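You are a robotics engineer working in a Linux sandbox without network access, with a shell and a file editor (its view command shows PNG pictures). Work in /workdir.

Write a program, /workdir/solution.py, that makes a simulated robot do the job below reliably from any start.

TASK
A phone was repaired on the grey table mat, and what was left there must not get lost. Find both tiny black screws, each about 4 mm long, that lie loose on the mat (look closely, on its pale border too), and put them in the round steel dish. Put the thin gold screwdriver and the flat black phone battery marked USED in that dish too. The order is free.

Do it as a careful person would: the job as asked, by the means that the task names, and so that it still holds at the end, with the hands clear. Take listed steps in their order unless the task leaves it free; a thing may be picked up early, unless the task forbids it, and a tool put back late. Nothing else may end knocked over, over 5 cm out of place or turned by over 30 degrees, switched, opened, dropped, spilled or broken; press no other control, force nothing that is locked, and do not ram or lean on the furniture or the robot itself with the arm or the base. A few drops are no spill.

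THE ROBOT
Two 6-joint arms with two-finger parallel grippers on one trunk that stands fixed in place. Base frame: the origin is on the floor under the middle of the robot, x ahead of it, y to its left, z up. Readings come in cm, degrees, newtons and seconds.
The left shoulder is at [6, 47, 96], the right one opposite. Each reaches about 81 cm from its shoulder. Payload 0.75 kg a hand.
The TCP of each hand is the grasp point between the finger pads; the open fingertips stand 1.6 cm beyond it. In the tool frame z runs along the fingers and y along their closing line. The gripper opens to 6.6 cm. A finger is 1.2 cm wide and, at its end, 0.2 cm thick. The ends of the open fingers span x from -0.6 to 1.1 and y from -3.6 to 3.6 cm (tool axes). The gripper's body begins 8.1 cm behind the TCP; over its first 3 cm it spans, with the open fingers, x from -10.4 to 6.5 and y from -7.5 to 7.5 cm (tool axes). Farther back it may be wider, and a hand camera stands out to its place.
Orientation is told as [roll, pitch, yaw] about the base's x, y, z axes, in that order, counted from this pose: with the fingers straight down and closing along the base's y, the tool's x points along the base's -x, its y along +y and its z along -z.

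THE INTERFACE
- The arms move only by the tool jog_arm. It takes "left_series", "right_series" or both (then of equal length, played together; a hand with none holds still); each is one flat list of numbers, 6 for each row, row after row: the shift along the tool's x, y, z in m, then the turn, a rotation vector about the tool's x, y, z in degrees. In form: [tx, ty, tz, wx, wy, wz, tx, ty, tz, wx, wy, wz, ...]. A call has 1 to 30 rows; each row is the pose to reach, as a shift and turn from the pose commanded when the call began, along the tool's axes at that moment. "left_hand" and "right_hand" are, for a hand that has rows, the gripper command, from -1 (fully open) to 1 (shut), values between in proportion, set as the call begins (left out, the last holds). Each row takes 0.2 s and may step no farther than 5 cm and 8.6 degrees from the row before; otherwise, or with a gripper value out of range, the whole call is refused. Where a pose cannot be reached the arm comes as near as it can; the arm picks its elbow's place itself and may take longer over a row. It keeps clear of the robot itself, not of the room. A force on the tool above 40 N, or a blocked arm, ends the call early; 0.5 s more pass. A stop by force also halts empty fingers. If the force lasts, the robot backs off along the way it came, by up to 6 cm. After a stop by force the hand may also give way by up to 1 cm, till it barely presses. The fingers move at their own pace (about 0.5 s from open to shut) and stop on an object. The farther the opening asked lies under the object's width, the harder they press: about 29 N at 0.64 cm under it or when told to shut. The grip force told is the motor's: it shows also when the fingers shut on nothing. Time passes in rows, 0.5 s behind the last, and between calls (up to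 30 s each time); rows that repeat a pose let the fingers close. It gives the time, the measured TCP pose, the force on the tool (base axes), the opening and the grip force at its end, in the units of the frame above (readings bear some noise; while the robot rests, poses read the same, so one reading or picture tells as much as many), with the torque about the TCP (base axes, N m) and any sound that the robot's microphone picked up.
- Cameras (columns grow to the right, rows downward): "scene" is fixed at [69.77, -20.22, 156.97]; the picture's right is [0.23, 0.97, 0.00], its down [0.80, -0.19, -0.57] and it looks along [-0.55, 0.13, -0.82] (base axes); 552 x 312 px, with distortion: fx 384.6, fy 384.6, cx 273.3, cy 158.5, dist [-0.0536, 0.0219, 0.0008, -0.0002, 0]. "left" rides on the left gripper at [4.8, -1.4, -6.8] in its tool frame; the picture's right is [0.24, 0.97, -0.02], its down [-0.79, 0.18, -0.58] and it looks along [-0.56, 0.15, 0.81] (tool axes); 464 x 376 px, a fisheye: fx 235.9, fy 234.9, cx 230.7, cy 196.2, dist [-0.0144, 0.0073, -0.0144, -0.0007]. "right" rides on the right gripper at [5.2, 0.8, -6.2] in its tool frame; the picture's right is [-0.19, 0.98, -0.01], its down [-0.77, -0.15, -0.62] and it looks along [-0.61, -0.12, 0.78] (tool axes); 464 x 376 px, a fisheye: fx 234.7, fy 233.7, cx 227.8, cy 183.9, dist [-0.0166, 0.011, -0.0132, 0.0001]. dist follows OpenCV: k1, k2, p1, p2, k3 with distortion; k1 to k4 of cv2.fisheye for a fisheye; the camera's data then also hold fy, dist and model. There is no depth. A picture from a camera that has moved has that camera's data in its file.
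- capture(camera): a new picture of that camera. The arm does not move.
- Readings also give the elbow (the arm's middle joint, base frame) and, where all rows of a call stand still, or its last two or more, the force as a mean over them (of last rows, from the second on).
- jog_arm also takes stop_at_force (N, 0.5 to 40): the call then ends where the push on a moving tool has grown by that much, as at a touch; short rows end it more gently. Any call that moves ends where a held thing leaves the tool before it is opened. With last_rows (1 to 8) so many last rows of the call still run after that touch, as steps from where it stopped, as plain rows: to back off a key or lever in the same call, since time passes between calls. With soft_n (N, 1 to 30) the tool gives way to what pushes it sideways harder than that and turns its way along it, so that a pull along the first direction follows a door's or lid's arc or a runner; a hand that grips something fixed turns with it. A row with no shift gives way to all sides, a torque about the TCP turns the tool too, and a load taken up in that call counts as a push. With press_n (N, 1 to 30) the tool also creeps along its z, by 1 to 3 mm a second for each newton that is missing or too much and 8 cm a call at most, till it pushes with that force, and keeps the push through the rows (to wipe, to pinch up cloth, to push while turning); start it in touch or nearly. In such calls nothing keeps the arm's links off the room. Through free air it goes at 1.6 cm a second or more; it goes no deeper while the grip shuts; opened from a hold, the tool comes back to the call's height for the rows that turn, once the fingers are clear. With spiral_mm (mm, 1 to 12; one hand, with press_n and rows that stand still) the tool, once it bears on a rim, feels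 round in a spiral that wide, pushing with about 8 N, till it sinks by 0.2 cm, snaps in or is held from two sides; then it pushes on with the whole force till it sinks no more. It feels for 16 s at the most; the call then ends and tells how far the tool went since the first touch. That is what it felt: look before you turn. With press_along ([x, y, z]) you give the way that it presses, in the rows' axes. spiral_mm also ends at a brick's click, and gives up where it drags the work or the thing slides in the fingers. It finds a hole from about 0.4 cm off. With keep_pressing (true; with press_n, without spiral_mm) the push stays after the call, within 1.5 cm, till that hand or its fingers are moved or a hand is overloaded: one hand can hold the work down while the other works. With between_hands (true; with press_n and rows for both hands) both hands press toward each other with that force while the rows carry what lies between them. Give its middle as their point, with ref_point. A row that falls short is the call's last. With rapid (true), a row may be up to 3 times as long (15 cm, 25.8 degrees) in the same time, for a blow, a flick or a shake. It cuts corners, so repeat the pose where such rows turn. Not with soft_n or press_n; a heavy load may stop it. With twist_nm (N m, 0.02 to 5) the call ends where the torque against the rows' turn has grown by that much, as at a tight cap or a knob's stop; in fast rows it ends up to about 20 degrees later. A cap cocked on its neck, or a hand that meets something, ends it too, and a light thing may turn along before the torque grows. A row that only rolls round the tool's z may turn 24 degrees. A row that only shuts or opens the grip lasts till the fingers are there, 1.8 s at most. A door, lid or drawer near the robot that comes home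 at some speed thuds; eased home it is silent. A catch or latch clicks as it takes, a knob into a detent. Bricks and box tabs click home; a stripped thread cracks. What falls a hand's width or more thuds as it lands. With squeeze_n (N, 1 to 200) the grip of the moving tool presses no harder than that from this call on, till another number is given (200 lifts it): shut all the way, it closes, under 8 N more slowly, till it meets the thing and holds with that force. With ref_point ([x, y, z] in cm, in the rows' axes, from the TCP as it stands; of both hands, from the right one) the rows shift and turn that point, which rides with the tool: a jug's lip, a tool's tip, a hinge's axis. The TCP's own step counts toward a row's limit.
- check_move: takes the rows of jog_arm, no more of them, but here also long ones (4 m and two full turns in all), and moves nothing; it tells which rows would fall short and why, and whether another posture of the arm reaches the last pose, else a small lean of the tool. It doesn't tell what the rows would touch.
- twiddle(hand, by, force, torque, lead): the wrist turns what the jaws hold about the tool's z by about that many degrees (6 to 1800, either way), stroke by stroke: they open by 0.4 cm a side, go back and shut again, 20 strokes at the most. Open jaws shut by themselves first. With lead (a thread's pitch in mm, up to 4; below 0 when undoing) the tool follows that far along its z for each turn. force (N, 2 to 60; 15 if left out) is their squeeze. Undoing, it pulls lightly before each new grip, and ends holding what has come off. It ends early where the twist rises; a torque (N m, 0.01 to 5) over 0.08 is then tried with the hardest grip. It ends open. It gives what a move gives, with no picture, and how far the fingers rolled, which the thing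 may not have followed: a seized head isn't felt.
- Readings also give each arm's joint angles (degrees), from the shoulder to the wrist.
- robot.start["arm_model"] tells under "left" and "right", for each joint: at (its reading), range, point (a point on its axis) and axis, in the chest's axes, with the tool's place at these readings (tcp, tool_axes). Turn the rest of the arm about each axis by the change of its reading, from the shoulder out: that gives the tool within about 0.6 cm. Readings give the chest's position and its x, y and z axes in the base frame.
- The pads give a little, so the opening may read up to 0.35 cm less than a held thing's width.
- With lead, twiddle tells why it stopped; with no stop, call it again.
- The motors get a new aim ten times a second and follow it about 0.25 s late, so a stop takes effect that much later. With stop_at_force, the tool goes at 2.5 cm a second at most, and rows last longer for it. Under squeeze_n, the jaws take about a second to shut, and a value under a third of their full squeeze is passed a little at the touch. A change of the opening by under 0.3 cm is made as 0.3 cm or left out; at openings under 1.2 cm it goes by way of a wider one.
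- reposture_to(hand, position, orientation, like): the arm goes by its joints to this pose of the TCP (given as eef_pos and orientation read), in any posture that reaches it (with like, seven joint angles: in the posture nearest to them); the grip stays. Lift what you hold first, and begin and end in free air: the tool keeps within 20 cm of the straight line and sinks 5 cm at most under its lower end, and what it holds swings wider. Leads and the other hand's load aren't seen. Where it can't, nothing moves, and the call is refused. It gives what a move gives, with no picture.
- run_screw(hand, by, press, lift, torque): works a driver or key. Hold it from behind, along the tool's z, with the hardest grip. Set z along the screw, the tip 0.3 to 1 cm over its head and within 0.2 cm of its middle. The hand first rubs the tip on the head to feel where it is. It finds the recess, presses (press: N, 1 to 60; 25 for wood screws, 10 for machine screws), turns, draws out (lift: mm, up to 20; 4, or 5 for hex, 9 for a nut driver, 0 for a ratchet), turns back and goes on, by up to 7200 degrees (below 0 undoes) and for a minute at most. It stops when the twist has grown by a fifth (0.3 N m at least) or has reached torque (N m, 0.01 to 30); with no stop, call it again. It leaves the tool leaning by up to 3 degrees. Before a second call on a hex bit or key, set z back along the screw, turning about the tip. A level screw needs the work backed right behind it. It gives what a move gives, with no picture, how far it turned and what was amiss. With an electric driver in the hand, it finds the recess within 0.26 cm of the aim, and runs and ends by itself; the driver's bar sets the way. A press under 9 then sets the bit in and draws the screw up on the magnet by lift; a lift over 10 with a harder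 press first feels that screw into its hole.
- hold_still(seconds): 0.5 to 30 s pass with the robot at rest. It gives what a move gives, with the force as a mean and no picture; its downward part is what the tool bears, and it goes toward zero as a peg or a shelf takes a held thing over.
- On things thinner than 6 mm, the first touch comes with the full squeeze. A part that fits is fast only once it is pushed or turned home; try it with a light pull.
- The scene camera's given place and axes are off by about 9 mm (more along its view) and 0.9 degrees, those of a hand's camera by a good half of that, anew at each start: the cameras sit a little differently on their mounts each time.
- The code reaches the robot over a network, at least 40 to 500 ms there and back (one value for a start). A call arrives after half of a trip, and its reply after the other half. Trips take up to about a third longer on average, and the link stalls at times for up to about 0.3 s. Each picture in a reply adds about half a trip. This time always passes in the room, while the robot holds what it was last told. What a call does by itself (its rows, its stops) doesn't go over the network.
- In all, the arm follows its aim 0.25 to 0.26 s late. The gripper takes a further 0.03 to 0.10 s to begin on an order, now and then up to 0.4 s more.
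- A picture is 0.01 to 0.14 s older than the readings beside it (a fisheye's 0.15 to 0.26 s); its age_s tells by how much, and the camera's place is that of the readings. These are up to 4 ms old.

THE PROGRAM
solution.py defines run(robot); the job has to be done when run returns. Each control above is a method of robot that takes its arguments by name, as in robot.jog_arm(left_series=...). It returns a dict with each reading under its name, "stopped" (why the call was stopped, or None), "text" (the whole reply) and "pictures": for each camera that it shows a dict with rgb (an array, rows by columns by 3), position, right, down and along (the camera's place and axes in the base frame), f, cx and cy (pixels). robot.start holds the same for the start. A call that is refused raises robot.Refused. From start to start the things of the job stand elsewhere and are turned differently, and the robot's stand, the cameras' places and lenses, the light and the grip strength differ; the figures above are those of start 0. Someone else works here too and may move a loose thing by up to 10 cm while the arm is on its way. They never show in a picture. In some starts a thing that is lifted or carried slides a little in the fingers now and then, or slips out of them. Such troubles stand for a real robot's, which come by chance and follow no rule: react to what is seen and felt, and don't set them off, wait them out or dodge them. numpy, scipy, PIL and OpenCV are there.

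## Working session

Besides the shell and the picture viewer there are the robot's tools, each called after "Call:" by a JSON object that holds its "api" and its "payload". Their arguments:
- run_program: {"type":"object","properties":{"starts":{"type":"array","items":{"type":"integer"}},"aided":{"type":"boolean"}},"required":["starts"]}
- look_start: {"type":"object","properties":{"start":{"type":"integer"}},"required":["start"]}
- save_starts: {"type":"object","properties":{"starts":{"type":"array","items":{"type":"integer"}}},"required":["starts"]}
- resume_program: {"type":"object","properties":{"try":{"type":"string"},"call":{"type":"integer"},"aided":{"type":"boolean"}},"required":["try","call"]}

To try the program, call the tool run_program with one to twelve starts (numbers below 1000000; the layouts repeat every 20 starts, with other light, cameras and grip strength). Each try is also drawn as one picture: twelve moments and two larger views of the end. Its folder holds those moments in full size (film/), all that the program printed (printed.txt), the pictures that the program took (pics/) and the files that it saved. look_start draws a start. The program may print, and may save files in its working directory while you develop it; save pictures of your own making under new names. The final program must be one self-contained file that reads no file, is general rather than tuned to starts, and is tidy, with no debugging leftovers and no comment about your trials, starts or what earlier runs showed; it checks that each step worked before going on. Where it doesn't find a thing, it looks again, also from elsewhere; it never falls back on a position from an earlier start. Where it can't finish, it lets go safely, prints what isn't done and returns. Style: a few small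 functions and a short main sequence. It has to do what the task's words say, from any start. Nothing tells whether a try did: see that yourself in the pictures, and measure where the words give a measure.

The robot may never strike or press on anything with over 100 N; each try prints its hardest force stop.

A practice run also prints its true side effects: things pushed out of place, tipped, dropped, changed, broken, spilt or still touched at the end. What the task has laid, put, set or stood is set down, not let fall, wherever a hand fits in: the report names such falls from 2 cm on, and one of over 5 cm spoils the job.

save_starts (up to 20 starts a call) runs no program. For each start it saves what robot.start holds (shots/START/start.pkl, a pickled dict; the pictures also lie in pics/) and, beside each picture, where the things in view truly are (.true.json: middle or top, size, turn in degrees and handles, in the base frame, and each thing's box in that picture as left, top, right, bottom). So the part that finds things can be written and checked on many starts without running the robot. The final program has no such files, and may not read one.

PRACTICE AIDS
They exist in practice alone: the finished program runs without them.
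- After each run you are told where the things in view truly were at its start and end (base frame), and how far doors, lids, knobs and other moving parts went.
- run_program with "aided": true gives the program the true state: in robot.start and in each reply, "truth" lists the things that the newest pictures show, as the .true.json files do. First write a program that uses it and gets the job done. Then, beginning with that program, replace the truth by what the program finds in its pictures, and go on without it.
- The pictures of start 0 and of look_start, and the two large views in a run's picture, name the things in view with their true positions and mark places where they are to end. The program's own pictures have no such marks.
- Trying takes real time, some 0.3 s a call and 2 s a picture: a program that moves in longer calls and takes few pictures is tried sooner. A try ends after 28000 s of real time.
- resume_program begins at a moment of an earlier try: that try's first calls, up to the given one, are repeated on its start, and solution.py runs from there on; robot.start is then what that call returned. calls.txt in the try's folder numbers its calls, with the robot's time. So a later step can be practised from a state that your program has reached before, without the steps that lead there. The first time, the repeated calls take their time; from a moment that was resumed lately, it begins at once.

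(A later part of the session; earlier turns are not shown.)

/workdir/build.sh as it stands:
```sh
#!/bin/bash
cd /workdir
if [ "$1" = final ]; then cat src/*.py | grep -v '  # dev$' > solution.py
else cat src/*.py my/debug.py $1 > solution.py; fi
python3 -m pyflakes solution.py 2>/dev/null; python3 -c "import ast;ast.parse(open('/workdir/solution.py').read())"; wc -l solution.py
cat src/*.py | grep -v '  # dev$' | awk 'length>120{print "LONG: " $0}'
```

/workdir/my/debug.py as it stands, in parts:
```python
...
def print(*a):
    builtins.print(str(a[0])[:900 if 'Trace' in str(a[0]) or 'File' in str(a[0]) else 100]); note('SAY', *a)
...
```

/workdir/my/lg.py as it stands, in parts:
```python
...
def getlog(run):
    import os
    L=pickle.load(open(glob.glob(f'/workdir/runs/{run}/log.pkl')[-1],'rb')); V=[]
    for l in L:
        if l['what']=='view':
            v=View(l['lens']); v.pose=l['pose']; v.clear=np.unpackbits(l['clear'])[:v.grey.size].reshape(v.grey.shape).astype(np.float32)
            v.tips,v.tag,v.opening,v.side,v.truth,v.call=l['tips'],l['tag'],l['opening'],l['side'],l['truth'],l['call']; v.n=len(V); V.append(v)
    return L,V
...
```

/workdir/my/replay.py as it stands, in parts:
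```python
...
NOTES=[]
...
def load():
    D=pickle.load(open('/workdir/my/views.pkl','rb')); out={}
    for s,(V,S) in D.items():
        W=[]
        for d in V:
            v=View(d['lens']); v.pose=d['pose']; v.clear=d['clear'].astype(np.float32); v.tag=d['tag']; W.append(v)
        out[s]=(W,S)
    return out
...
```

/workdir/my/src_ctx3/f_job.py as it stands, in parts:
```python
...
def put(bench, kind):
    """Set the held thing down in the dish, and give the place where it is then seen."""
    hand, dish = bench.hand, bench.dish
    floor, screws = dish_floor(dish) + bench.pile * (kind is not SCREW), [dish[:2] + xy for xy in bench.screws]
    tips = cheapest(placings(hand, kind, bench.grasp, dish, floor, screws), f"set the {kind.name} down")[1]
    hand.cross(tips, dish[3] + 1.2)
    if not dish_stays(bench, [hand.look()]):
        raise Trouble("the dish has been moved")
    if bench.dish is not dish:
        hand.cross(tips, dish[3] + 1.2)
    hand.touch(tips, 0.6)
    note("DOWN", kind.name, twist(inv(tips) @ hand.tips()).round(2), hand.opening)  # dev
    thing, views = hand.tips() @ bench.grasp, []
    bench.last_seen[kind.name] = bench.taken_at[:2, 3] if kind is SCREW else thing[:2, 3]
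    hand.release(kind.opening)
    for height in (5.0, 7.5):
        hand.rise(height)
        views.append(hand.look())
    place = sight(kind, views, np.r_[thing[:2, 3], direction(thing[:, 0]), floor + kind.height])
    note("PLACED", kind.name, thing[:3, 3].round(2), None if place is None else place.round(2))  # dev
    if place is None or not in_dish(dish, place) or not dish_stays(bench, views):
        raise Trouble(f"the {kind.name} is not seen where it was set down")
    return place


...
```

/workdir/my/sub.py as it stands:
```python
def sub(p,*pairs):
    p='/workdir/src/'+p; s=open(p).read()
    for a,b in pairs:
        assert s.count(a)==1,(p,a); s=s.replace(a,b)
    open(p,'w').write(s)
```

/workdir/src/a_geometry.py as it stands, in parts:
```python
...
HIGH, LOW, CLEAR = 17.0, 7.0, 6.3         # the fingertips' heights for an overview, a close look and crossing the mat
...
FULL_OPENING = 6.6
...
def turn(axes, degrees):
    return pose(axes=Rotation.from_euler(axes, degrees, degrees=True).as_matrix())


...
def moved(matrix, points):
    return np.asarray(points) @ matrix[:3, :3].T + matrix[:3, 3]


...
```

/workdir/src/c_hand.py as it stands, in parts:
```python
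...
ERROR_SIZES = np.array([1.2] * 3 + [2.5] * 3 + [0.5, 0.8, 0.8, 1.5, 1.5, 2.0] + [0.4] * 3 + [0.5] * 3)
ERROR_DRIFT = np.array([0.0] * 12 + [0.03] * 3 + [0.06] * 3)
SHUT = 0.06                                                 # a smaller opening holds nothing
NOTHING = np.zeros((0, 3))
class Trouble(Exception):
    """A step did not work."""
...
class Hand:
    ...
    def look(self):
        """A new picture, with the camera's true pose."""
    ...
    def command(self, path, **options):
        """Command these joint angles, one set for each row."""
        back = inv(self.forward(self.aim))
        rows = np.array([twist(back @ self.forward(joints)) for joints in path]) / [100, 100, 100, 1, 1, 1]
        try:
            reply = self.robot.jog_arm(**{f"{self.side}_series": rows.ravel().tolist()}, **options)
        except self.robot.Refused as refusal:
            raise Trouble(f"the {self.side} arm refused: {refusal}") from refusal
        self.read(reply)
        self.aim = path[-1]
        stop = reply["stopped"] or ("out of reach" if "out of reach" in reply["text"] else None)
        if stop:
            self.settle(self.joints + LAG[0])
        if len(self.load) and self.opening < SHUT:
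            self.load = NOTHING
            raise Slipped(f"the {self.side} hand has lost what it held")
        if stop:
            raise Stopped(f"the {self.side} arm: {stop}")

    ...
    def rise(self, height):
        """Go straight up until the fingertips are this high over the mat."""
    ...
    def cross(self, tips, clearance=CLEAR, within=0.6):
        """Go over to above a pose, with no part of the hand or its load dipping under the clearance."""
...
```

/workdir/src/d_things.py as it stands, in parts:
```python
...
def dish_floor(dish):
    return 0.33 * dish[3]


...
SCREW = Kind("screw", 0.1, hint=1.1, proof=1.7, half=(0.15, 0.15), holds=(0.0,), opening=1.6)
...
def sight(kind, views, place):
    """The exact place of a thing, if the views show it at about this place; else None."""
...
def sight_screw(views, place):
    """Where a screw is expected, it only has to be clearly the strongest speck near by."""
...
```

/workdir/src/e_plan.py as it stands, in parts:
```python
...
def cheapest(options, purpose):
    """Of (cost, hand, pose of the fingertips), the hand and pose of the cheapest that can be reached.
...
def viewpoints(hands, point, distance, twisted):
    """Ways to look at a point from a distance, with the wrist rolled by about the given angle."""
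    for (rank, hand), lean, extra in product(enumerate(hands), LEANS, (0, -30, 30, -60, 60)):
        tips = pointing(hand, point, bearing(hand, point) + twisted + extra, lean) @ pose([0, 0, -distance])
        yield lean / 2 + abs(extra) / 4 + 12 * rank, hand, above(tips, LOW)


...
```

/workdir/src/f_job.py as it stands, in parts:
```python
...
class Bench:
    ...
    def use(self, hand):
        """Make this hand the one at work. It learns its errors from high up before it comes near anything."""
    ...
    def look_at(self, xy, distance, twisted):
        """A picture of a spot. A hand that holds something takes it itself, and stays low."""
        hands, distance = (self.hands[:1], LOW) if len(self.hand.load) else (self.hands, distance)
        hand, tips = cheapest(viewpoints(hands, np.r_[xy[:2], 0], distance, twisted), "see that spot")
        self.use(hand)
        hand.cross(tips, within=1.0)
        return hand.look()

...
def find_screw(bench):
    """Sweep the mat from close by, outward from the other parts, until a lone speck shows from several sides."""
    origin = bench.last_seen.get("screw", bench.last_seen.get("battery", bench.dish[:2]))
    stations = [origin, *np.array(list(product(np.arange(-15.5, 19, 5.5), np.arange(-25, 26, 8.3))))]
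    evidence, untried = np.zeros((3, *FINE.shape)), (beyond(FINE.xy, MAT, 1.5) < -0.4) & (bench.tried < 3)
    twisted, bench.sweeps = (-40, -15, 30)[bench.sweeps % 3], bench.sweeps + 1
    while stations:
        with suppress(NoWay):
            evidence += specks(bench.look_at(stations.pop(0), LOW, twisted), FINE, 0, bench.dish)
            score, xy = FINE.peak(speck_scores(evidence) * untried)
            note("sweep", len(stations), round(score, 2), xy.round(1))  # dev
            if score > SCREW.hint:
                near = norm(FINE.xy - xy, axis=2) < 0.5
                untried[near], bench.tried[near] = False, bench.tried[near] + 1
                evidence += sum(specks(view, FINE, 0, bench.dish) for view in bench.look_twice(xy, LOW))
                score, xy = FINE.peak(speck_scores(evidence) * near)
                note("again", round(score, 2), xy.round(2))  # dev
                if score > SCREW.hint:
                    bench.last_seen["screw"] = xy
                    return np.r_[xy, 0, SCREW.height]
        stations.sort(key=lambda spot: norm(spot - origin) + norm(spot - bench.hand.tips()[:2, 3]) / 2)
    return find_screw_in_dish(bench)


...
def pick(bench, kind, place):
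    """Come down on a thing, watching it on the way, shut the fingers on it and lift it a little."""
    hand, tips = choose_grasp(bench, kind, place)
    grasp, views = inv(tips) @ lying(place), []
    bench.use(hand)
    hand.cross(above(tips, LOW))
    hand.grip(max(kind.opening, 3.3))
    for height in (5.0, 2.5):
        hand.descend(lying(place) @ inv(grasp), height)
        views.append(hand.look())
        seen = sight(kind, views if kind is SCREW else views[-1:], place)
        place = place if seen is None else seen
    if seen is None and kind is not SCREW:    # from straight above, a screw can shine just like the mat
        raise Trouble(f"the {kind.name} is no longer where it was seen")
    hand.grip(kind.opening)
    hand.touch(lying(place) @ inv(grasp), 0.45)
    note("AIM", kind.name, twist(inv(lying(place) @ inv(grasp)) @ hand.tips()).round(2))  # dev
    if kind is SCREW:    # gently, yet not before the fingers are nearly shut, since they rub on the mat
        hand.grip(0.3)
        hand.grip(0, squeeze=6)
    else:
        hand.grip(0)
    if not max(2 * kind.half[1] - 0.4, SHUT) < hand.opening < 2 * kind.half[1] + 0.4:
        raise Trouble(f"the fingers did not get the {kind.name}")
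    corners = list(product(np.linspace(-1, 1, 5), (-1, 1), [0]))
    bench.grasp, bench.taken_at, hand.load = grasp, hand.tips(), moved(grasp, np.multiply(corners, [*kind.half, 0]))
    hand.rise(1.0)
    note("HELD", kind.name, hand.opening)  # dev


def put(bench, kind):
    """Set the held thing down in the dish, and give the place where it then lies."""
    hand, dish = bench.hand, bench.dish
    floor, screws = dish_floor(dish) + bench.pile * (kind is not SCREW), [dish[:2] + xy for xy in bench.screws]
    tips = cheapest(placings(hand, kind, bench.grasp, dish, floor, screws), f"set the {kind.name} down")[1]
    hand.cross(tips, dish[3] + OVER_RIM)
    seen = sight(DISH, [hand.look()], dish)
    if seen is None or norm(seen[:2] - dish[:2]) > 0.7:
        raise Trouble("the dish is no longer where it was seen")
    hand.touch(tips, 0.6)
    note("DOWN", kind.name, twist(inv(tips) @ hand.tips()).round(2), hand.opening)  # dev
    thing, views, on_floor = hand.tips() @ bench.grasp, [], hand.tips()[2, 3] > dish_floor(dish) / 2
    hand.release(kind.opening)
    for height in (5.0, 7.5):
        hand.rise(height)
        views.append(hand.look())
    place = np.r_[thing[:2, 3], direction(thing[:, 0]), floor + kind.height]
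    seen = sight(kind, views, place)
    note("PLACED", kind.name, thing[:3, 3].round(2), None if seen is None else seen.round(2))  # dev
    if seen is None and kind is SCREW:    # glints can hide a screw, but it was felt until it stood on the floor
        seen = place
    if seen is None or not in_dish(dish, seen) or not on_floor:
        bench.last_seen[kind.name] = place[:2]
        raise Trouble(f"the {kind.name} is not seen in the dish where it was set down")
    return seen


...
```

View /workdir/my/a.png

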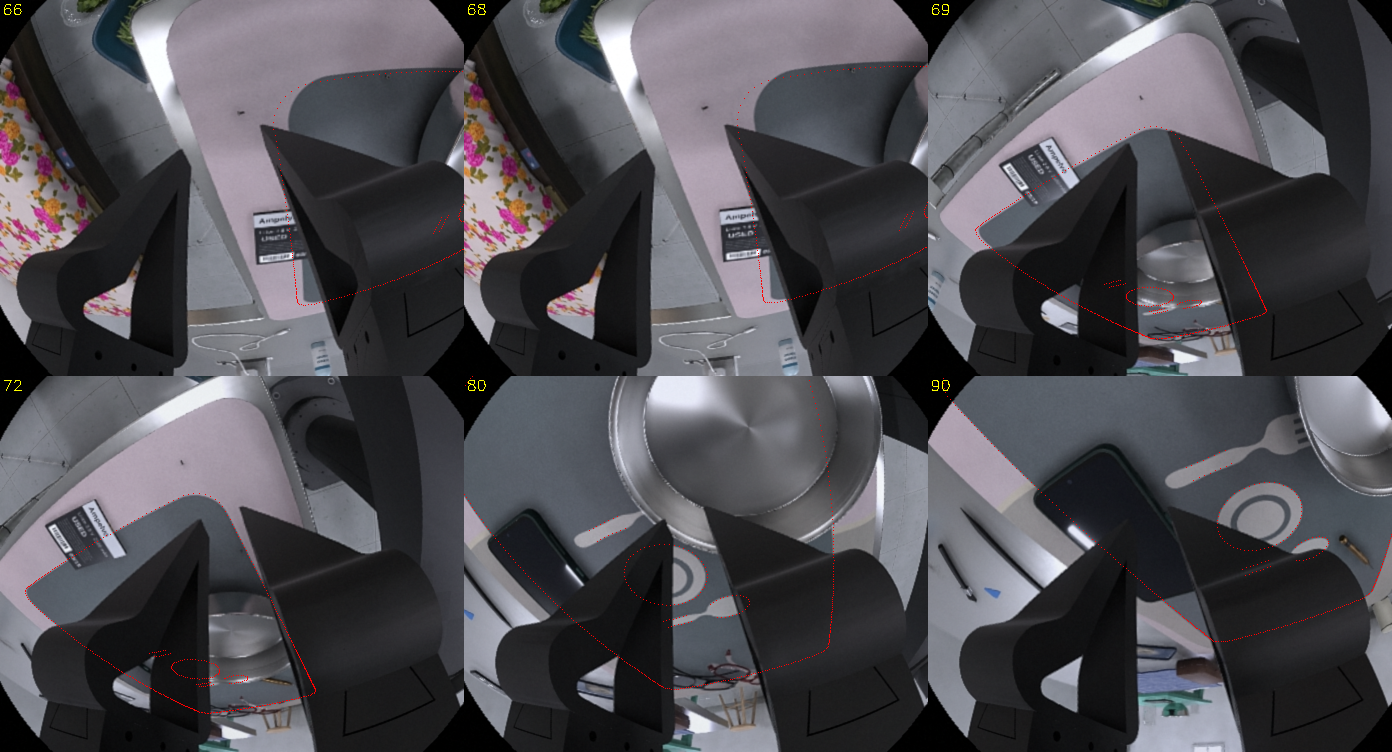

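```bash
cd /workdir
cat > solution.py <<'E'
def run(robot):
    out=[]
    def grip(o, s=200, up=0):
        r=robot.jog_arm(right_series=[0,0,-up/100,0,0,0]*2, right_hand=1-2*o/6.6, squeeze_n=s)
        if o<1: out.append('%.2f/%.0f/%.0f%s'%(r['right_opening'], r['right_finger_force'], r['right_ft_force'][2], 'THUD'*('thud' in r['text'])))
    grip(0.3, up=0.15); grip(0, 6)
    for i in range(8):
        grip(1.6, up=-0.15*(i==3)); grip(0.3); grip(0, 6)
    print(*out)
E
```

```text
(no output)
```

Call:
{"api": "resume_program", "payload": {"try": "014_start40", "call": 55}}

```text
start 40: the program ran to its end; ended at 129 s after 26 calls; force stops 0; side effects: the hand isn't clear of screw; picture: runs/017_start40/film.png
truly, at the start (base frame, cm): steel parts dish middle [34.0, -8.2, 79.1], turned -139.0 degrees; precision screwdriver middle [35.7, 12.3, 77.2], turned 28.0 degrees; used phone battery middle [40.3, -24.0, 77.0], turned 77.0 degrees; screwdriver swivel cap middle [38.3, 7.5, 77.2], turned to 0.0 degrees (shut 0.0, open 360.0); table mat middle [44.2, 1.0, 76.7], turned -94.0 degrees; red glasses middle [44.3, 22.0, 78.7], turned -63.0 degrees; red glasses left arm middle [44.7, 21.7, 77.4], turned to -0.0 degrees (shut 0.0, open 84.0); red glasses right arm middle [44.5, 22.6, 77.2], turned to -0.0 degrees (shut 0.0, open 84.0); black glasses middle [51.4, 19.9, 78.6], turned -50.0 degrees; green phone middle [55.5, -3.0, 77.3], turned 174.0 degrees; black glasses left arm middle [52.0, 19.8, 77.4], turned to -0.0 degrees (shut 0.0, open 84.0); black glasses right arm middle [51.6, 20.6, 77.2], turned to -0.0 degrees (shut 0.0, open 84.0); charging plug middle [68.6, -29.1, 77.0], turned 30.0 degrees; black pry stick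 middle [68.8, -8.9, 76.9], turned -108.0 degrees; new phone battery middle [73.1, 7.8, 76.8], turned -73.0 degrees
truly, at the end (base frame, cm): steel parts dish middle [34.0, -8.2, 79.1], turned -139.0 degrees; tiny screw middle [26.7, -19.3, 77.0], turned -112.0 degrees; precision screwdriver middle [35.7, 12.3, 77.2], turned 28.0 degrees; used phone battery middle [40.3, -24.0, 77.0], turned 77.0 degrees; table mat middle [44.2, 1.0, 76.7], turned -94.0 degrees; green phone middle [55.5, -3.0, 77.3], turned 174.0 degrees; black pry stick middle [68.8, -8.9, 76.9], turned -108.0 degrees; red glasses middle [44.3, 22.0, 78.7], turned -63.0 degrees; red glasses left arm middle [44.7, 21.8, 77.4], turned to -0.0 degrees (shut 0.0, open 84.0); red glasses right arm middle [44.5, 22.6, 77.2], turned to -0.0 degrees (shut 0.0, open 84.0); charging plug middle [68.6, -29.1, 77.0], turned 30.0 degrees; black glasses middle [51.5, 19.9, 78.6], turned -50.0 degrees; black glasses left arm middle [52.0, 19.8, 77.4], turned to -0.0 degrees (shut 0.0, open 84.0); black glasses right arm middle [51.6, 20.6, 77.2], turned to -0.0 degrees (shut 0.0, open 84.0)
truly, parts that move: screwdriver swivel cap turns from 0 (shut) to 360 (open) degrees: 0 at the start, 0 to 0 on the way, 0 at the end; red glasses left arm turns from 0 (shut) to 84 (open) degrees: -0 at the start, -0 to -0 on the way, -0 at the end; red glasses right arm turns from 0 (shut) to 84 (open) degrees: -0 at the start, -0 to -0 on the way, -0 at the end; black glasses left arm turns from 0 (shut) to 84 (open) degrees: -0 at the start, -0 to -0 on the way, -0 at the end; black glasses right arm turns from 0 (shut) to 84 (open) degrees: -0 at the start, -0 to -0 on the way, -0 at the end
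0.47/2/11 0.16/9/6 0.32/0/-1 0.11/33/0 0.40/0/-1 0.16/8/1 0.32/0/0 0.11/33/-1 0.47/3/10 0.18/8/9 0.36/0/0 0.00/22/0 0.20/0/-1 0.00/26/-0 0.40/0/-1 0.00/19/-0 0.20/0/0 0.00/26/0
```

```bash
cd /workdir/my && python3 - <<'E'
from sub import sub
sub('c_hand.py',
('ERROR_DRIFT = np.array([0.0] * 12 + [0.03] * 3 + [0.06] * 3)','ERROR_DRIFT = np.array([0.03, 0.03, 0, 0, 0, 0.03] + [0] * 6 + [0.03] * 3 + [0.06] * 3)    # the mat may creep'),
('# a smaller opening holds nothing','# a smaller opening feels empty'),
('''        if len(self.load) and self.opening < SHUT:
''','''        if len(self.load) and ("left the tool" in str(stop) or self.opening < np.ptp(self.load[:, 1]) - 0.5):
'''))
sub('f_job.py',
('''        """A picture of a spot. A hand that holds something takes it itself, and stays low."""
        hands, distance = (self.hands[:1], LOW) if len(self.hand.load) else (self.hands, distance)
        hand, tips = cheapest(viewpoints(hands, np.r_[xy[:2], 0], distance, twisted), "see that spot")
        self.use(hand)
        hand.cross(tips, within=1.0)
''','''        """A picture of a spot, between wide open fingers."""
        hand, tips = cheapest(viewpoints(self.hands, np.r_[xy[:2], 0], distance, twisted), "see that spot")
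        self.use(hand)
        hand.cross(tips, within=1.0)
        if hand.opening < FULL_OPENING - 0.5:
            hand.grip(FULL_OPENING)
'''),
('bench.tried < 3','bench.tried < 4'),
('''    if not max(2 * kind.half[1] - 0.4, SHUT) < hand.opening < 2 * kind.half[1] + 0.4:''','''    if abs(hand.opening - 2 * kind.half[1]) > 0.4:'''),
('''    hand.rise(1.0)
''','''    hand.rise(2.5)
    if hand.opening < SHUT and sight(kind, [hand.look()], place) is not None:    # a screw can sink into the pads
        raise Trouble(f"the {kind.name} stayed on the mat")
'''),
('''    thing, views, on_floor = hand.tips() @ bench.grasp, [], hand.tips()[2, 3] > dish_floor(dish) / 2
''','''    thing, views = hand.tips() @ bench.grasp, []
    felt, on_floor = hand.opening > SHUT, hand.tips()[2, 3] > dish_floor(dish) / 2
'''),
('''    if seen is None and kind is SCREW:    # glints can hide a screw, but it was felt until it stood on the floor''','''    if seen is None and kind is SCREW and felt:    # the dish's glints can hide a screw'''),
)
E
cd .. && ./build.sh
```

```text
1109 solution.py
```

Call:
{"api": "run_program", "payload": {"starts": [60,41,43,44,45,47,49,52]}}

```text
start 60: the program ran to its end; ended at 389 s after 268 calls; force stops 0; side effects: none; picture: runs/018_start60/film.png
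truly, at the start (base frame, cm): steel parts dish middle [34.0, -8.2, 79.1], turned -139.0 degrees; precision screwdriver middle [35.7, 12.3, 77.2], turned 28.0 degrees; used phone battery middle [40.3, -24.0, 77.0], turned 77.0 degrees; screwdriver swivel cap middle [38.3, 7.5, 77.2], turned to 0.0 degrees (shut 0.0, open 360.0); table mat middle [44.2, 1.0, 76.7], turned -94.0 degrees; red glasses middle [44.3, 22.0, 78.7], turned -63.0 degrees; green phone middle [55.5, -3.0, 77.3], turned 174.0 degrees; red glasses left arm middle [44.7, 21.8, 77.4], turned to -0.0 degrees (shut 0.0, open 84.0); red glasses right arm middle [44.5, 22.6, 77.2], turned to -0.0 degrees (shut 0.0, open 84.0); black glasses middle [51.4, 19.9, 78.6], turned -50.0 degrees; black glasses left arm middle [52.0, 19.8, 77.4], turned to -0.0 degrees (shut 0.0, open 84.0); black glasses right arm middle [51.6, 20.6, 77.2], turned to -0.0 degrees (shut 0.0, open 84.0); charging plug middle [68.6, -29.1, 77.0], turned 30.0 degrees
truly, at the end (base frame, cm): steel parts dish middle [34.0, -8.2, 79.1], turned -139.0 degrees; precision screwdriver middle [33.6, -8.0, 79.1], turned 117.0 degrees; used phone battery middle [33.9, -7.6, 78.5], turned 144.0 degrees; red glasses middle [44.3, 22.0, 78.7], turned -63.0 degrees; red glasses right arm middle [44.5, 22.6, 77.2], turned to -0.0 degrees (shut 0.0, open 84.0); red glasses left arm middle [44.7, 21.8, 77.4], turned to -0.0 degrees (shut 0.0, open 84.0); black glasses middle [51.4, 19.9, 78.6], turned -50.0 degrees; black glasses right arm middle [51.6, 20.6, 77.2], turned to -0.0 degrees (shut 0.0, open 84.0)
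truly, parts that move: screwdriver swivel cap turns from 0 (shut) to 360 (open) degrees: 0 at the start, -2.1 to 0 on the way, -2.1 at the end; red glasses left arm turns from 0 (shut) to 84 (open) degrees: -0 at the start, -0 to -0 on the way, -0 at the end; red glasses right arm turns from 0 (shut) to 84 (open) degrees: -0 at the start, -0 to -0 on the way, -0 at the end; black glasses left arm turns from 0 (shut) to 84 (open) degrees: -0 at the start, -0 to -0 on the way, -0 at the end; black glasses right arm turns from 0 (shut) to 84 (open) degrees: -0 at the start, -0 to -0 on the way, -0 at the end; phone volume rocker turns from 0 (shut) to 3 (open) degrees: 0 at the start, 0 to 0 on the way, 0 at the end; phone power button slides from 0 (shut) to 1 (open) mm: -0 at the start, -0 to -0 on the way, -0 at the end; spray button slides from 0 (shut) to 5 (open) mm: -0 at the start, -0 to -0 on the way, -0 at the end
All four things are in the dish.

start 41: the program ran to its end; ended at 383 s after 242 calls; force stops 0; side effects: none; picture: runs/018_start41/film.png
truly, at the start (base frame, cm): steel parts dish middle [36.3, 1.0, 79.0], turned 40.0 degrees; precision screwdriver middle [34.7, 17.1, 77.4], turned 128.0 degrees; used phone battery middle [33.9, -13.4, 77.2], turned 161.0 degrees; table mat middle [44.1, 4.8, 76.9], turned -92.0 degrees; screwdriver swivel cap middle [39.0, 20.5, 77.4], turned to -0.0 degrees (shut 0.0, open 360.0); red glasses middle [43.4, 25.8, 78.8], turned -61.0 degrees; red glasses left arm middle [43.9, 25.6, 77.6], turned to -0.0 degrees (shut 0.0, open 84.0); red glasses right arm middle [43.7, 26.4, 77.4], turned to -0.0 degrees (shut 0.0, open 84.0); black glasses middle [50.7, 24.0, 78.8], turned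 -48.0 degrees; black glasses left arm middle [51.2, 23.9, 77.6], turned to -0.0 degrees (shut 0.0, open 84.0); black glasses right arm middle [50.8, 24.7, 77.5], turned to -0.0 degrees (shut 0.0, open 84.0); green phone middle [55.6, 1.2, 77.5], turned 176.0 degrees; charging plug middle [72.5, -25.2, 77.1], turned 64.0 degrees
truly, at the end (base frame, cm): steel parts dish middle [36.3, 1.0, 79.0], turned 39.0 degrees; precision screwdriver middle [35.5, 2.3, 79.1], turned 34.0 degrees; used phone battery middle [36.5, 1.2, 78.5], turned 147.0 degrees; red glasses middle [43.5, 25.8, 78.8], turned -61.0 degrees; red glasses right arm middle [43.7, 26.4, 77.4], turned to -0.0 degrees (shut 0.0, open 84.0); red glasses left arm middle [43.9, 25.6, 77.6], turned to -0.0 degrees (shut 0.0, open 84.0); black glasses middle [50.7, 24.0, 78.8], turned -48.0 degrees; black glasses right arm middle [50.8, 24.7, 77.5], turned to -0.0 degrees (shut 0.0, open 84.0); black glasses left arm middle [51.3, 24.0, 77.6], turned to -0.0 degrees (shut 0.0, open 84.0)
truly, parts that move: screwdriver swivel cap turns from 0 (shut) to 360 (open) degrees: -0 at the start, -0 to -0 on the way, -0 at the end; red glasses left arm turns from 0 (shut) to 84 (open) degrees: -0 at the start, -0 to -0 on the way, -0 at the end; red glasses right arm turns from 0 (shut) to 84 (open) degrees: -0 at the start, -0 to -0 on the way, -0 at the end; black glasses left arm turns from 0 (shut) to 84 (open) degrees: -0 at the start, -0 to -0 on the way, -0 at the end; black glasses right arm turns from 0 (shut) to 84 (open) degrees: -0 at the start, -0 to -0 on the way, -0 at the end; phone volume rocker turns from 0 (shut) to 3 (open) degrees: 0 at the start, 0 to 0 on the way, 0 at the end; glasses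 case lid turns from 0 (shut) to 95 (open) degrees: -0 at the start, -0 to -0 on the way, -0 at the end; phone power button slides from 0 (shut) to 1 (open) mm: -0 at the start, -0 to -0 on the way, -0 at the end
All four things are in the dish.

start 43: the program ran to its end; ended at 472 s after 301 calls; force stops 0; side effects: none; picture: runs/018_start43/film.png
truly, at the start (base frame, cm): steel parts dish middle [38.4, 3.4, 78.8], turned 93.0 degrees; precision screwdriver middle [30.5, 21.4, 77.0], turned 10.0 degrees; used phone battery middle [43.8, -10.5, 76.8], turned -6.0 degrees; screwdriver swivel cap middle [31.5, 16.0, 77.0], turned to -0.0 degrees (shut 0.0, open 360.0); table mat middle [41.0, 12.4, 76.5], turned -89.0 degrees; red glasses middle [39.2, 33.4, 78.4], turned -58.0 degrees; red glasses left arm middle [39.6, 33.2, 77.2], turned to -0.0 degrees (shut 0.0, open 84.0); red glasses right arm middle [39.3, 34.0, 77.1], turned to -0.0 degrees (shut 0.0, open 84.0); black glasses middle [46.5, 31.9, 78.5], turned -45.0 degrees; green phone middle [52.7, 9.5, 77.1], turned 179.0 degrees; black glasses left arm middle [47.1, 32.0, 77.2], turned to -0.0 degrees (shut 0.0, open 84.0); black glasses right arm middle [46.6, 32.7, 77.1], turned to -0.0 degrees (shut 0.0, open 84.0); charging plug middle [66.3, -8.9, 76.7], turned 93.0 degrees; white charging lead middle [75.3, -19.7, 77.0]; black pry stick middle [68.8, 2.2, 76.8], turned -93.0 degrees
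truly, at the end (base frame, cm): steel parts dish middle [38.5, 3.4, 78.8], turned 92.0 degrees; precision screwdriver middle [38.4, 2.6, 78.8], turned -143.0 degrees; used phone battery middle [37.8, 3.0, 78.2], turned -32.0 degrees; red glasses middle [39.2, 33.4, 78.4], turned -58.0 degrees; red glasses right arm middle [39.3, 34.0, 77.1], turned to -0.0 degrees (shut 0.0, open 84.0); red glasses left arm middle [39.6, 33.2, 77.2], turned to -0.0 degrees (shut 0.0, open 84.0); black glasses middle [46.5, 31.9, 78.5], turned -45.0 degrees; black glasses right arm middle [46.6, 32.7, 77.1], turned to -0.0 degrees (shut 0.0, open 84.0); black glasses left arm middle [47.1, 32.0, 77.2], turned to -0.0 degrees (shut 0.0, open 84.0); glasses case lid middle [63.5, 51.5, 79.7], turned to -0.0 degrees (shut 0.0, open 95.0); glasses case middle [63.6, 51.5, 77.4], turned -89.0 degrees
truly, parts that move: screwdriver swivel cap turns from 0 (shut) to 360 (open) degrees: -0 at the start, -0.5 to -0 on the way, -0.5 at the end; red glasses left arm turns from 0 (shut) to 84 (open) degrees: -0 at the start, -0 to -0 on the way, -0 at the end; red glasses right arm turns from 0 (shut) to 84 (open) degrees: -0 at the start, -0 to -0 on the way, -0 at the end; black glasses left arm turns from 0 (shut) to 84 (open) degrees: -0 at the start, -0 to -0 on the way, -0 at the end; black glasses right arm turns from 0 (shut) to 84 (open) degrees: -0 at the start, -0 to -0 on the way, -0 at the end; glasses case lid turns from 0 (shut) to 95 (open) degrees: -0 at the start, -0 to -0 on the way, -0 at the end; phone power button slides from 0 (shut) to 1 (open) mm: -0 at the start, -0 to -0 on the way, -0 at the end; phone volume rocker turns from 0 (shut) to 3 (open) degrees: -0 at the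 start, -0 to -0 on the way, 0 at the end
the screwdriver is no longer where it was seen
All four things are in the dish.

start 44: the program ran to its end; ended at 400 s after 258 calls; force stops 0; side effects: none; picture: runs/018_start44/film.png
truly, at the start (base frame, cm): steel parts dish middle [41.9, 3.0, 79.6], turned 165.0 degrees; precision screwdriver middle [36.7, 18.9, 77.9], turned -57.0 degrees; used phone battery middle [46.4, -13.7, 77.7], turned -167.0 degrees; screwdriver swivel cap middle [32.1, 16.0, 77.9], turned to -0.0 degrees (shut 0.0, open 360.0); table mat middle [46.1, 9.4, 77.4], turned -86.0 degrees; red glasses middle [43.3, 30.2, 79.3], turned -55.0 degrees; red glasses left arm middle [43.8, 30.0, 78.1], turned to -0.0 degrees (shut 0.0, open 84.0); red glasses right arm middle [43.5, 30.8, 77.9], turned to -0.0 degrees (shut 0.0, open 84.0); black glasses middle [50.7, 29.1, 79.4], turned -42.0 degrees; black glasses left arm middle [51.3, 29.1, 78.1], turned to -0.0 degrees (shut 0.0, open 84.0); black glasses right arm middle [50.8, 29.9, 78.0], turned to -0.0 degrees (shut 0.0, open 84.0); green phone middle [57.9, 7.0, 78.0], turned -179.0 degrees; yellow sim card middle [71.2, 13.7, 77.4], turned -155.0 degrees; white sim card middle [71.2, 10.0, 77.4], turned -55.0 degrees
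truly, at the end (base frame, cm): steel parts dish middle [41.8, 3.1, 79.6], turned 163.0 degrees; precision screwdriver middle [41.7, 2.8, 79.7], turned -141.0 degrees; used phone battery middle [41.7, 2.8, 79.1], turned 144.0 degrees; red glasses middle [43.3, 30.2, 79.3], turned -55.0 degrees; red glasses right arm middle [43.5, 30.8, 77.9], turned to -0.0 degrees (shut 0.0, open 84.0); red glasses left arm middle [43.8, 30.0, 78.1], turned to -0.0 degrees (shut 0.0, open 84.0); black glasses middle [50.7, 29.1, 79.4], turned -42.0 degrees; black glasses right arm middle [50.8, 29.9, 78.0], turned to -0.0 degrees (shut 0.0, open 84.0); black glasses left arm middle [51.3, 29.1, 78.1], turned to -0.0 degrees (shut 0.0, open 84.0); glasses case lid middle [66.9, 49.4, 80.5], turned to -0.0 degrees (shut 0.0, open 95.0)
truly, parts that move: screwdriver swivel cap turns from 0 (shut) to 360 (open) degrees: -0 at the start, -0.2 to -0 on the way, -0.2 at the end; red glasses left arm turns from 0 (shut) to 84 (open) degrees: -0 at the start, -0 to -0 on the way, -0 at the end; red glasses right arm turns from 0 (shut) to 84 (open) degrees: -0 at the start, -0 to -0 on the way, -0 at the end; black glasses left arm turns from 0 (shut) to 84 (open) degrees: -0 at the start, -0 to -0 on the way, -0 at the end; black glasses right arm turns from 0 (shut) to 84 (open) degrees: -0 at the start, -0 to -0 on the way, -0 at the end; glasses case lid turns from 0 (shut) to 95 (open) degrees: -0 at the start, -0 to -0 on the way, -0 at the end; phone volume rocker turns from 0 (shut) to 3 (open) degrees: -0 at the start, -0 to -0 on the way, 0 at the end; phone power button slides from 0 (shut) to 1 (open) mm: -0 at the start, -0 to -0 on the way, -0 at the end
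All four things are in the dish.

start 45: the program ran to its end; ended at 515 s after 286 calls; force stops 0; side effects: none; picture: runs/018_start45/film.png
truly, at the start (base frame, cm): steel parts dish middle [41.4, 4.3, 79.8], turned 167.0 degrees; precision screwdriver middle [33.8, 19.4, 78.2], turned -14.0 degrees; used phone battery middle [41.4, -9.7, 77.9], turned 148.0 degrees; screwdriver swivel cap middle [32.4, 14.1, 78.2], turned to -0.0 degrees (shut 0.0, open 360.0); table mat middle [46.2, 7.6, 77.6], turned -93.0 degrees; red glasses middle [45.7, 28.6, 79.5], turned -62.0 degrees; red glasses left arm middle [46.1, 28.4, 78.3], turned to -0.0 degrees (shut 0.0, open 84.0); red glasses right arm middle [45.9, 29.2, 78.2], turned to -0.0 degrees (shut 0.0, open 84.0); black glasses middle [52.9, 26.7, 79.6], turned -49.0 degrees; black glasses left arm middle [53.5, 26.6, 78.4], turned to -0.0 degrees (shut 0.0, open 84.0); black glasses right arm middle [53.1, 27.4, 78.2], turned to -0.0 degrees (shut 0.0, open 84.0); green phone middle [57.6, 3.9, 78.2], turned 175.0 degrees; black pry stick middle [68.8, -2.2, 77.9], turned -98.0 degrees; charging plug middle [70.3, -20.2, 77.9], turned 25.0 degrees
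truly, at the end (base frame, cm): steel parts dish middle [41.3, 4.5, 79.8], turned 165.0 degrees; precision screwdriver middle [41.2, 5.2, 79.8], turned 40.0 degrees; used phone battery middle [42.4, 4.1, 79.3], turned 145.0 degrees; red glasses middle [45.7, 28.6, 79.5], turned -62.0 degrees; red glasses right arm middle [46.0, 29.2, 78.2], turned to -0.0 degrees (shut 0.0, open 84.0); red glasses left arm middle [46.2, 28.4, 78.3], turned to -0.0 degrees (shut 0.0, open 84.0); black glasses middle [52.9, 26.7, 79.6], turned -49.0 degrees; black glasses right arm middle [53.1, 27.4, 78.2], turned to -0.0 degrees (shut 0.0, open 84.0); black glasses left arm middle [53.5, 26.6, 78.4], turned to -0.0 degrees (shut 0.0, open 84.0)
truly, parts that move: screwdriver swivel cap turns from 0 (shut) to 360 (open) degrees: -0 at the start, -0 to -0 on the way, 0 at the end; red glasses left arm turns from 0 (shut) to 84 (open) degrees: -0 at the start, -0 to -0 on the way, -0 at the end; red glasses right arm turns from 0 (shut) to 84 (open) degrees: -0 at the start, -0 to -0 on the way, -0 at the end; black glasses left arm turns from 0 (shut) to 84 (open) degrees: -0 at the start, -0 to -0 on the way, -0 at the end; black glasses right arm turns from 0 (shut) to 84 (open) degrees: -0 at the start, -0 to -0 on the way, -0 at the end; phone volume rocker turns from 0 (shut) to 3 (open) degrees: -0 at the start, -0 to -0 on the way, 0 at the end; phone power button slides from 0 (shut) to 1 (open) mm: -0 at the start, -0 to -0 on the way, -0 at the end; glasses case lid turns from 0 (shut) to 95 (open) degrees: -0 at the start, -0 to -0 on the way, -0 at the end
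All four things are in the dish.

start 47: the program ran to its end; ended at 421 s after 272 calls; force stops 0; side effects: none; picture: runs/018_start47/film.png
truly, at the start (base frame, cm): steel parts dish middle [42.6, -1.5, 78.8], turned 140.0 degrees; precision screwdriver middle [42.8, 15.4, 76.9], turned 61.0 degrees; used phone battery middle [50.7, -20.6, 76.7], turned 92.0 degrees; table mat middle [52.7, 1.2, 76.4], turned -94.0 degrees; red glasses middle [52.8, 22.2, 78.4], turned -63.0 degrees; red glasses left arm middle [53.2, 22.0, 77.1], turned to -0.0 degrees (shut 0.0, open 84.0); red glasses right arm middle [53.1, 22.8, 77.0], turned to -0.0 degrees (shut 0.0, open 84.0); black glasses middle [60.0, 20.1, 78.4], turned -50.0 degrees; black glasses left arm middle [60.6, 20.0, 77.1], turned to -0.0 degrees (shut 0.0, open 84.0); black glasses right arm middle [60.2, 20.8, 77.0], turned to -0.0 degrees (shut 0.0, open 84.0); green phone middle [64.0, -2.8, 77.0], turned 174.0 degrees
truly, at the end (base frame, cm): steel parts dish middle [42.6, -1.5, 78.8], turned 140.0 degrees; precision screwdriver middle [43.3, 0.1, 78.8], turned -87.0 degrees; used phone battery middle [43.1, -0.9, 78.2], turned 141.0 degrees; red glasses middle [52.8, 22.2, 78.4], turned -63.0 degrees; red glasses right arm middle [53.1, 22.8, 77.0], turned to -0.0 degrees (shut 0.0, open 84.0); red glasses left arm middle [53.2, 22.0, 77.1], turned to -0.0 degrees (shut 0.0, open 84.0)
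truly, parts that move: red glasses left arm turns from 0 (shut) to 84 (open) degrees: -0 at the start, -0 to -0 on the way, -0 at the end; red glasses right arm turns from 0 (shut) to 84 (open) degrees: -0 at the start, -0 to -0 on the way, -0 at the end; black glasses left arm turns from 0 (shut) to 84 (open) degrees: -0 at the start, -0 to -0 on the way, -0 at the end; black glasses right arm turns from 0 (shut) to 84 (open) degrees: -0 at the start, -0 to -0 on the way, -0 at the end; screwdriver swivel cap turns from 0 (shut) to 360 (open) degrees: -0 at the start, -0 to 0.3 on the way, 0.3 at the end; phone volume rocker turns from 0 (shut) to 3 (open) degrees: -0 at the start, -0 to -0 on the way, 0 at the end; phone power button slides from 0 (shut) to 1 (open) mm: -0 at the start, -0 to -0 on the way, -0 at the end; glasses case lid turns from 0 (shut) to 95 (open) degrees: -0 at the start, -0 to -0 on the way, -0 at the end
the battery is no longer where it was seen
All four things are in the dish.

start 49: the program ran to its end; ended at 341 s after 244 calls; force stops 0; side effects: none; picture: runs/018_start49/film.png
truly, at the start (base frame, cm): steel parts dish middle [38.8, 2.0, 78.7], turned 94.0 degrees; precision screwdriver middle [35.7, 15.2, 77.0], turned -65.0 degrees; used phone battery middle [32.8, -18.6, 76.8], turned 137.0 degrees; screwdriver swivel cap middle [30.7, 12.9, 77.0], turned to -0.0 degrees (shut 0.0, open 360.0); table mat middle [44.9, 7.5, 76.5], turned -85.0 degrees; red glasses middle [41.7, 28.2, 78.5], turned -54.0 degrees; green phone middle [56.7, 5.3, 77.1], turned -177.0 degrees; red glasses left arm middle [42.1, 28.0, 77.2], turned to -0.0 degrees (shut 0.0, open 84.0); red glasses right arm middle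 [41.8, 28.8, 77.0], turned to -0.0 degrees (shut 0.0, open 84.0); black glasses middle [49.0, 27.3, 78.4], turned -41.0 degrees; black glasses left arm middle [49.6, 27.3, 77.2], turned to -0.0 degrees (shut 0.0, open 84.0); black glasses right arm middle [49.1, 28.0, 77.0], turned to -0.0 degrees (shut 0.0, open 84.0); yellow sim card middle [68.7, 12.5, 76.4], turned -96.0 degrees; black pry stick middle [70.1, -4.6, 76.7], turned -81.0 degrees
truly, at the end (base frame, cm): steel parts dish middle [38.8, 2.0, 78.7], turned 94.0 degrees; precision screwdriver middle [38.1, 2.2, 78.8], turned -143.0 degrees; used phone battery middle [38.0, 2.2, 78.2], turned 147.0 degrees; red glasses middle [41.7, 28.2, 78.5], turned -54.0 degrees; red glasses right arm middle [41.8, 28.8, 77.0], turned to -0.0 degrees (shut 0.0, open 84.0); red glasses left arm middle [42.1, 28.0, 77.2], turned to -0.0 degrees (shut 0.0, open 84.0); black glasses middle [49.0, 27.3, 78.4], turned -41.0 degrees; black glasses right arm middle [49.1, 28.0, 77.0], turned to -0.0 degrees (shut 0.0, open 84.0); black glasses left arm middle [49.6, 27.3, 77.2], turned to -0.0 degrees (shut 0.0, open 84.0); glasses case lid middle [64.8, 47.9, 79.7], turned to -0.0 degrees (shut 0.0, open 95.0); glasses case middle [64.9, 47.9, 77.3], turned -85.0 degrees
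truly, parts that move: screwdriver swivel cap turns from 0 (shut) to 360 (open) degrees: -0 at the start, -0.7 to -0 on the way, -0.7 at the end; red glasses left arm turns from 0 (shut) to 84 (open) degrees: -0 at the start, -0 to -0 on the way, -0 at the end; red glasses right arm turns from 0 (shut) to 84 (open) degrees: -0 at the start, -0 to -0 on the way, -0 at the end; black glasses left arm turns from 0 (shut) to 84 (open) degrees: -0 at the start, -0 to -0 on the way, -0 at the end; black glasses right arm turns from 0 (shut) to 84 (open) degrees: -0 at the start, -0 to -0 on the way, -0 at the end; glasses case lid turns from 0 (shut) to 95 (open) degrees: -0 at the start, -0 to -0 on the way, -0 at the end; phone volume rocker turns from 0 (shut) to 3 (open) degrees: 0 at the start, 0 to 0 on the way, 0 at the end; phone power button slides from 0 (shut) to 1 (open) mm: -0 at the start, -0 to -0 on the way, -0 at the end
All four things are in the dish.

start 52: the program ran to its end; ended at 534 s after 303 calls; force stops 0; side effects: none; picture: runs/018_start52/film.png
truly, at the start (base frame, cm): steel parts dish middle [57.2, -49.9, 78.6], turned 59.0 degrees; precision screwdriver middle [62.6, -37.3, 76.9], turned 102.0 degrees; used phone battery middle [51.3, -64.0, 76.7], turned 154.0 degrees; table mat middle [63.9, -52.9, 76.4], turned -132.0 degrees
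truly, at the end (base frame, cm): steel parts dish middle [57.2, -49.8, 78.6], turned 58.0 degrees; precision screwdriver middle [56.6, -49.8, 78.7], turned 118.0 degrees; used phone battery middle [58.1, -49.3, 78.1], turned 86.0 degrees; table mat middle [63.9, -52.9, 76.4], turned -132.0 degrees
truly, parts that move: screwdriver swivel cap turns from 0 (shut) to 360 (open) degrees: -0 at the start, -0 to 16.1 on the way, 16.1 at the end; black glasses left arm turns from 0 (shut) to 84 (open) degrees: -0 at the start, -0 to -0 on the way, -0 at the end; black glasses right arm turns from 0 (shut) to 84 (open) degrees: -0 at the start, -0 to -0 on the way, -0 at the end; red glasses left arm turns from 0 (shut) to 84 (open) degrees: -0 at the start, -0 to -0 on the way, -0 at the end; red glasses right arm turns from 0 (shut) to 84 (open) degrees: -0 at the start, -0 to -0 on the way, -0 at the end; phone volume rocker turns from 0 (shut) to 3 (open) degrees: -0 at the start, -0 to -0 on the way, 0 at the end; phone power button slides from 0 (shut) to 1 (open) mm: -0 at the start, -0 to -0 on the way, -0 at the end
the battery is no longer where it was seen
All four things are in the dish.
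```

```bash
cd /workdir/my; python3 end.py 018
```

```text
start41 views 42 F 27 sweep 2 [2.67, 1.49] speck 2.63 held [0.33, 0.31, 5.4, 0.7] aim 0.10 down 0.13 share 0.55 0.74 0.67   
start43 views 59 F 28 sweep 11 [1.59, 1.34] speck 2.93 held [0.3, 0.3, 5.4, 0.7] aim 0.19 down 0.55 share 0.40 0.85 0.00   
start44 views 52 F 27 sweep 10 [1.18, 2.19, 2.05] speck 2.57 held [0.21, 0.27, 5.38, 0.7] aim 0.05 down 0.14 share 0.47 0.75 0.81   
start45 views 56 F 31 sweep 14 [1.27, 9.12, 4.13] speck 2.09 held [0.2, 0.29, 5.38, 0.7] aim 0.11 down 0.35 share 0.58 0.74 0.68   
start47 views 49 F 30 sweep 2 [1.83, 3.63] speck 5.18 held [0.2, 0.0, 5.39, 0.7] aim 0.19 down 0.38 share 0.51 0.14 0.69   
start49 views 44 F 27 sweep 4 [4.64, 2.08] speck 3.79 held [0.32, 0.2, 5.4, 0.71] aim 0.10 down 0.19 share 0.60 0.78 0.77   
start52 views 65 F 32 sweep 12 [5.4, 3.1] speck 2.16 held [0.18, 0.21, 5.38, 0.7] aim 0.09 down 0.43 share 0.51 0.00 0.67   
start60 views 51 F 27 sweep 9 [3.82, 1.84] speck 1.48 held [0.27, 0.2, 5.38, 0.7] aim 0.13 down 0.25 share 0.45 0.77 0.70   
```

View /workdir/my/a.png

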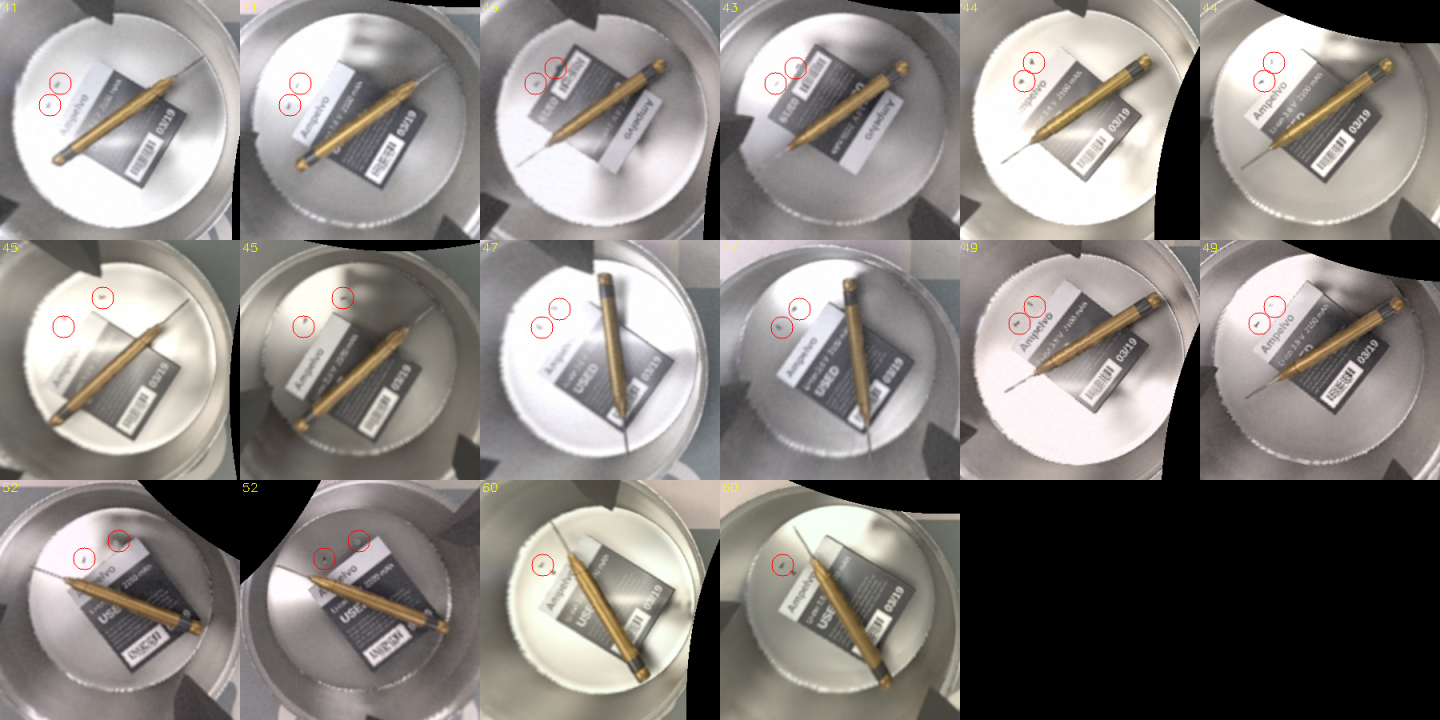

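```bash
cd /workdir/my; cat > t34.py <<'E'
from lg import *
import os
from multiprocessing import Pool
def one(run):
    L,V=getlog(run); n=-1; F=[];T=[]; S=[]
    dish=[l['a'][1] for l in L if l['what']=='note' and l['a'][0]=='END'][0]
    for i,l in enumerate(L):
        if l['what']=='view': n+=1
        elif l['a'][0]=='PLACED' and l['a'][1]=='screw':
            T.append(L[i-1]['a'][2:4]); S.append(l['a'][2][:2] if l['a'][3] is None else l['a'][3][:2]); r=l['a'][2][:2]-dish[:2]
            for a in range(-90,91,15):
                xy=dish[:2]+moved(turn('z',a),[*r,0])[:2]
                if min(norm(xy-s) for s in S)>1.5:
                    NOTES.clear(); sight_screw(V[n-1:n+1],np.r_[xy,0,dish_floor(dish)+.1])
                    if NOTES[0][2]>0: F.append(NOTES[0][2:4])
    return T,F
if __name__=='__main__':
    R=Pool(2).map(one,[os.path.basename(d) for d in sorted(glob.glob('/workdir/runs/01[48]_*'))])
    T,F=(np.array(sum((r[k] for r in R),[])) for k in (0,1))
    print(len(T),T[np.argsort(T[:,1])][:8].round(2).tolist()); print(len(F),(F[:,1]>1.7).mean(),F[np.argsort(-F[:,1])][:10].round(2).tolist())
E
python3 t34.py
```

```text
31 [[0.08, 1.66], [0.07, 1.84], [0.08, 2.09], [0.21, 2.16], [0.13, 2.17], [0.08, 2.23], [0.11, 2.75], [0.09, 2.87]]
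204 0.0 [[0.02, 1.01], [0.02, 1.01], [0.02, 0.95], [0.02, 0.93], [0.01, 0.92], [0.02, 0.9], [0.02, 0.89], [0.03, 0.88], [0.02, 0.88], [0.01, 0.88]]
```

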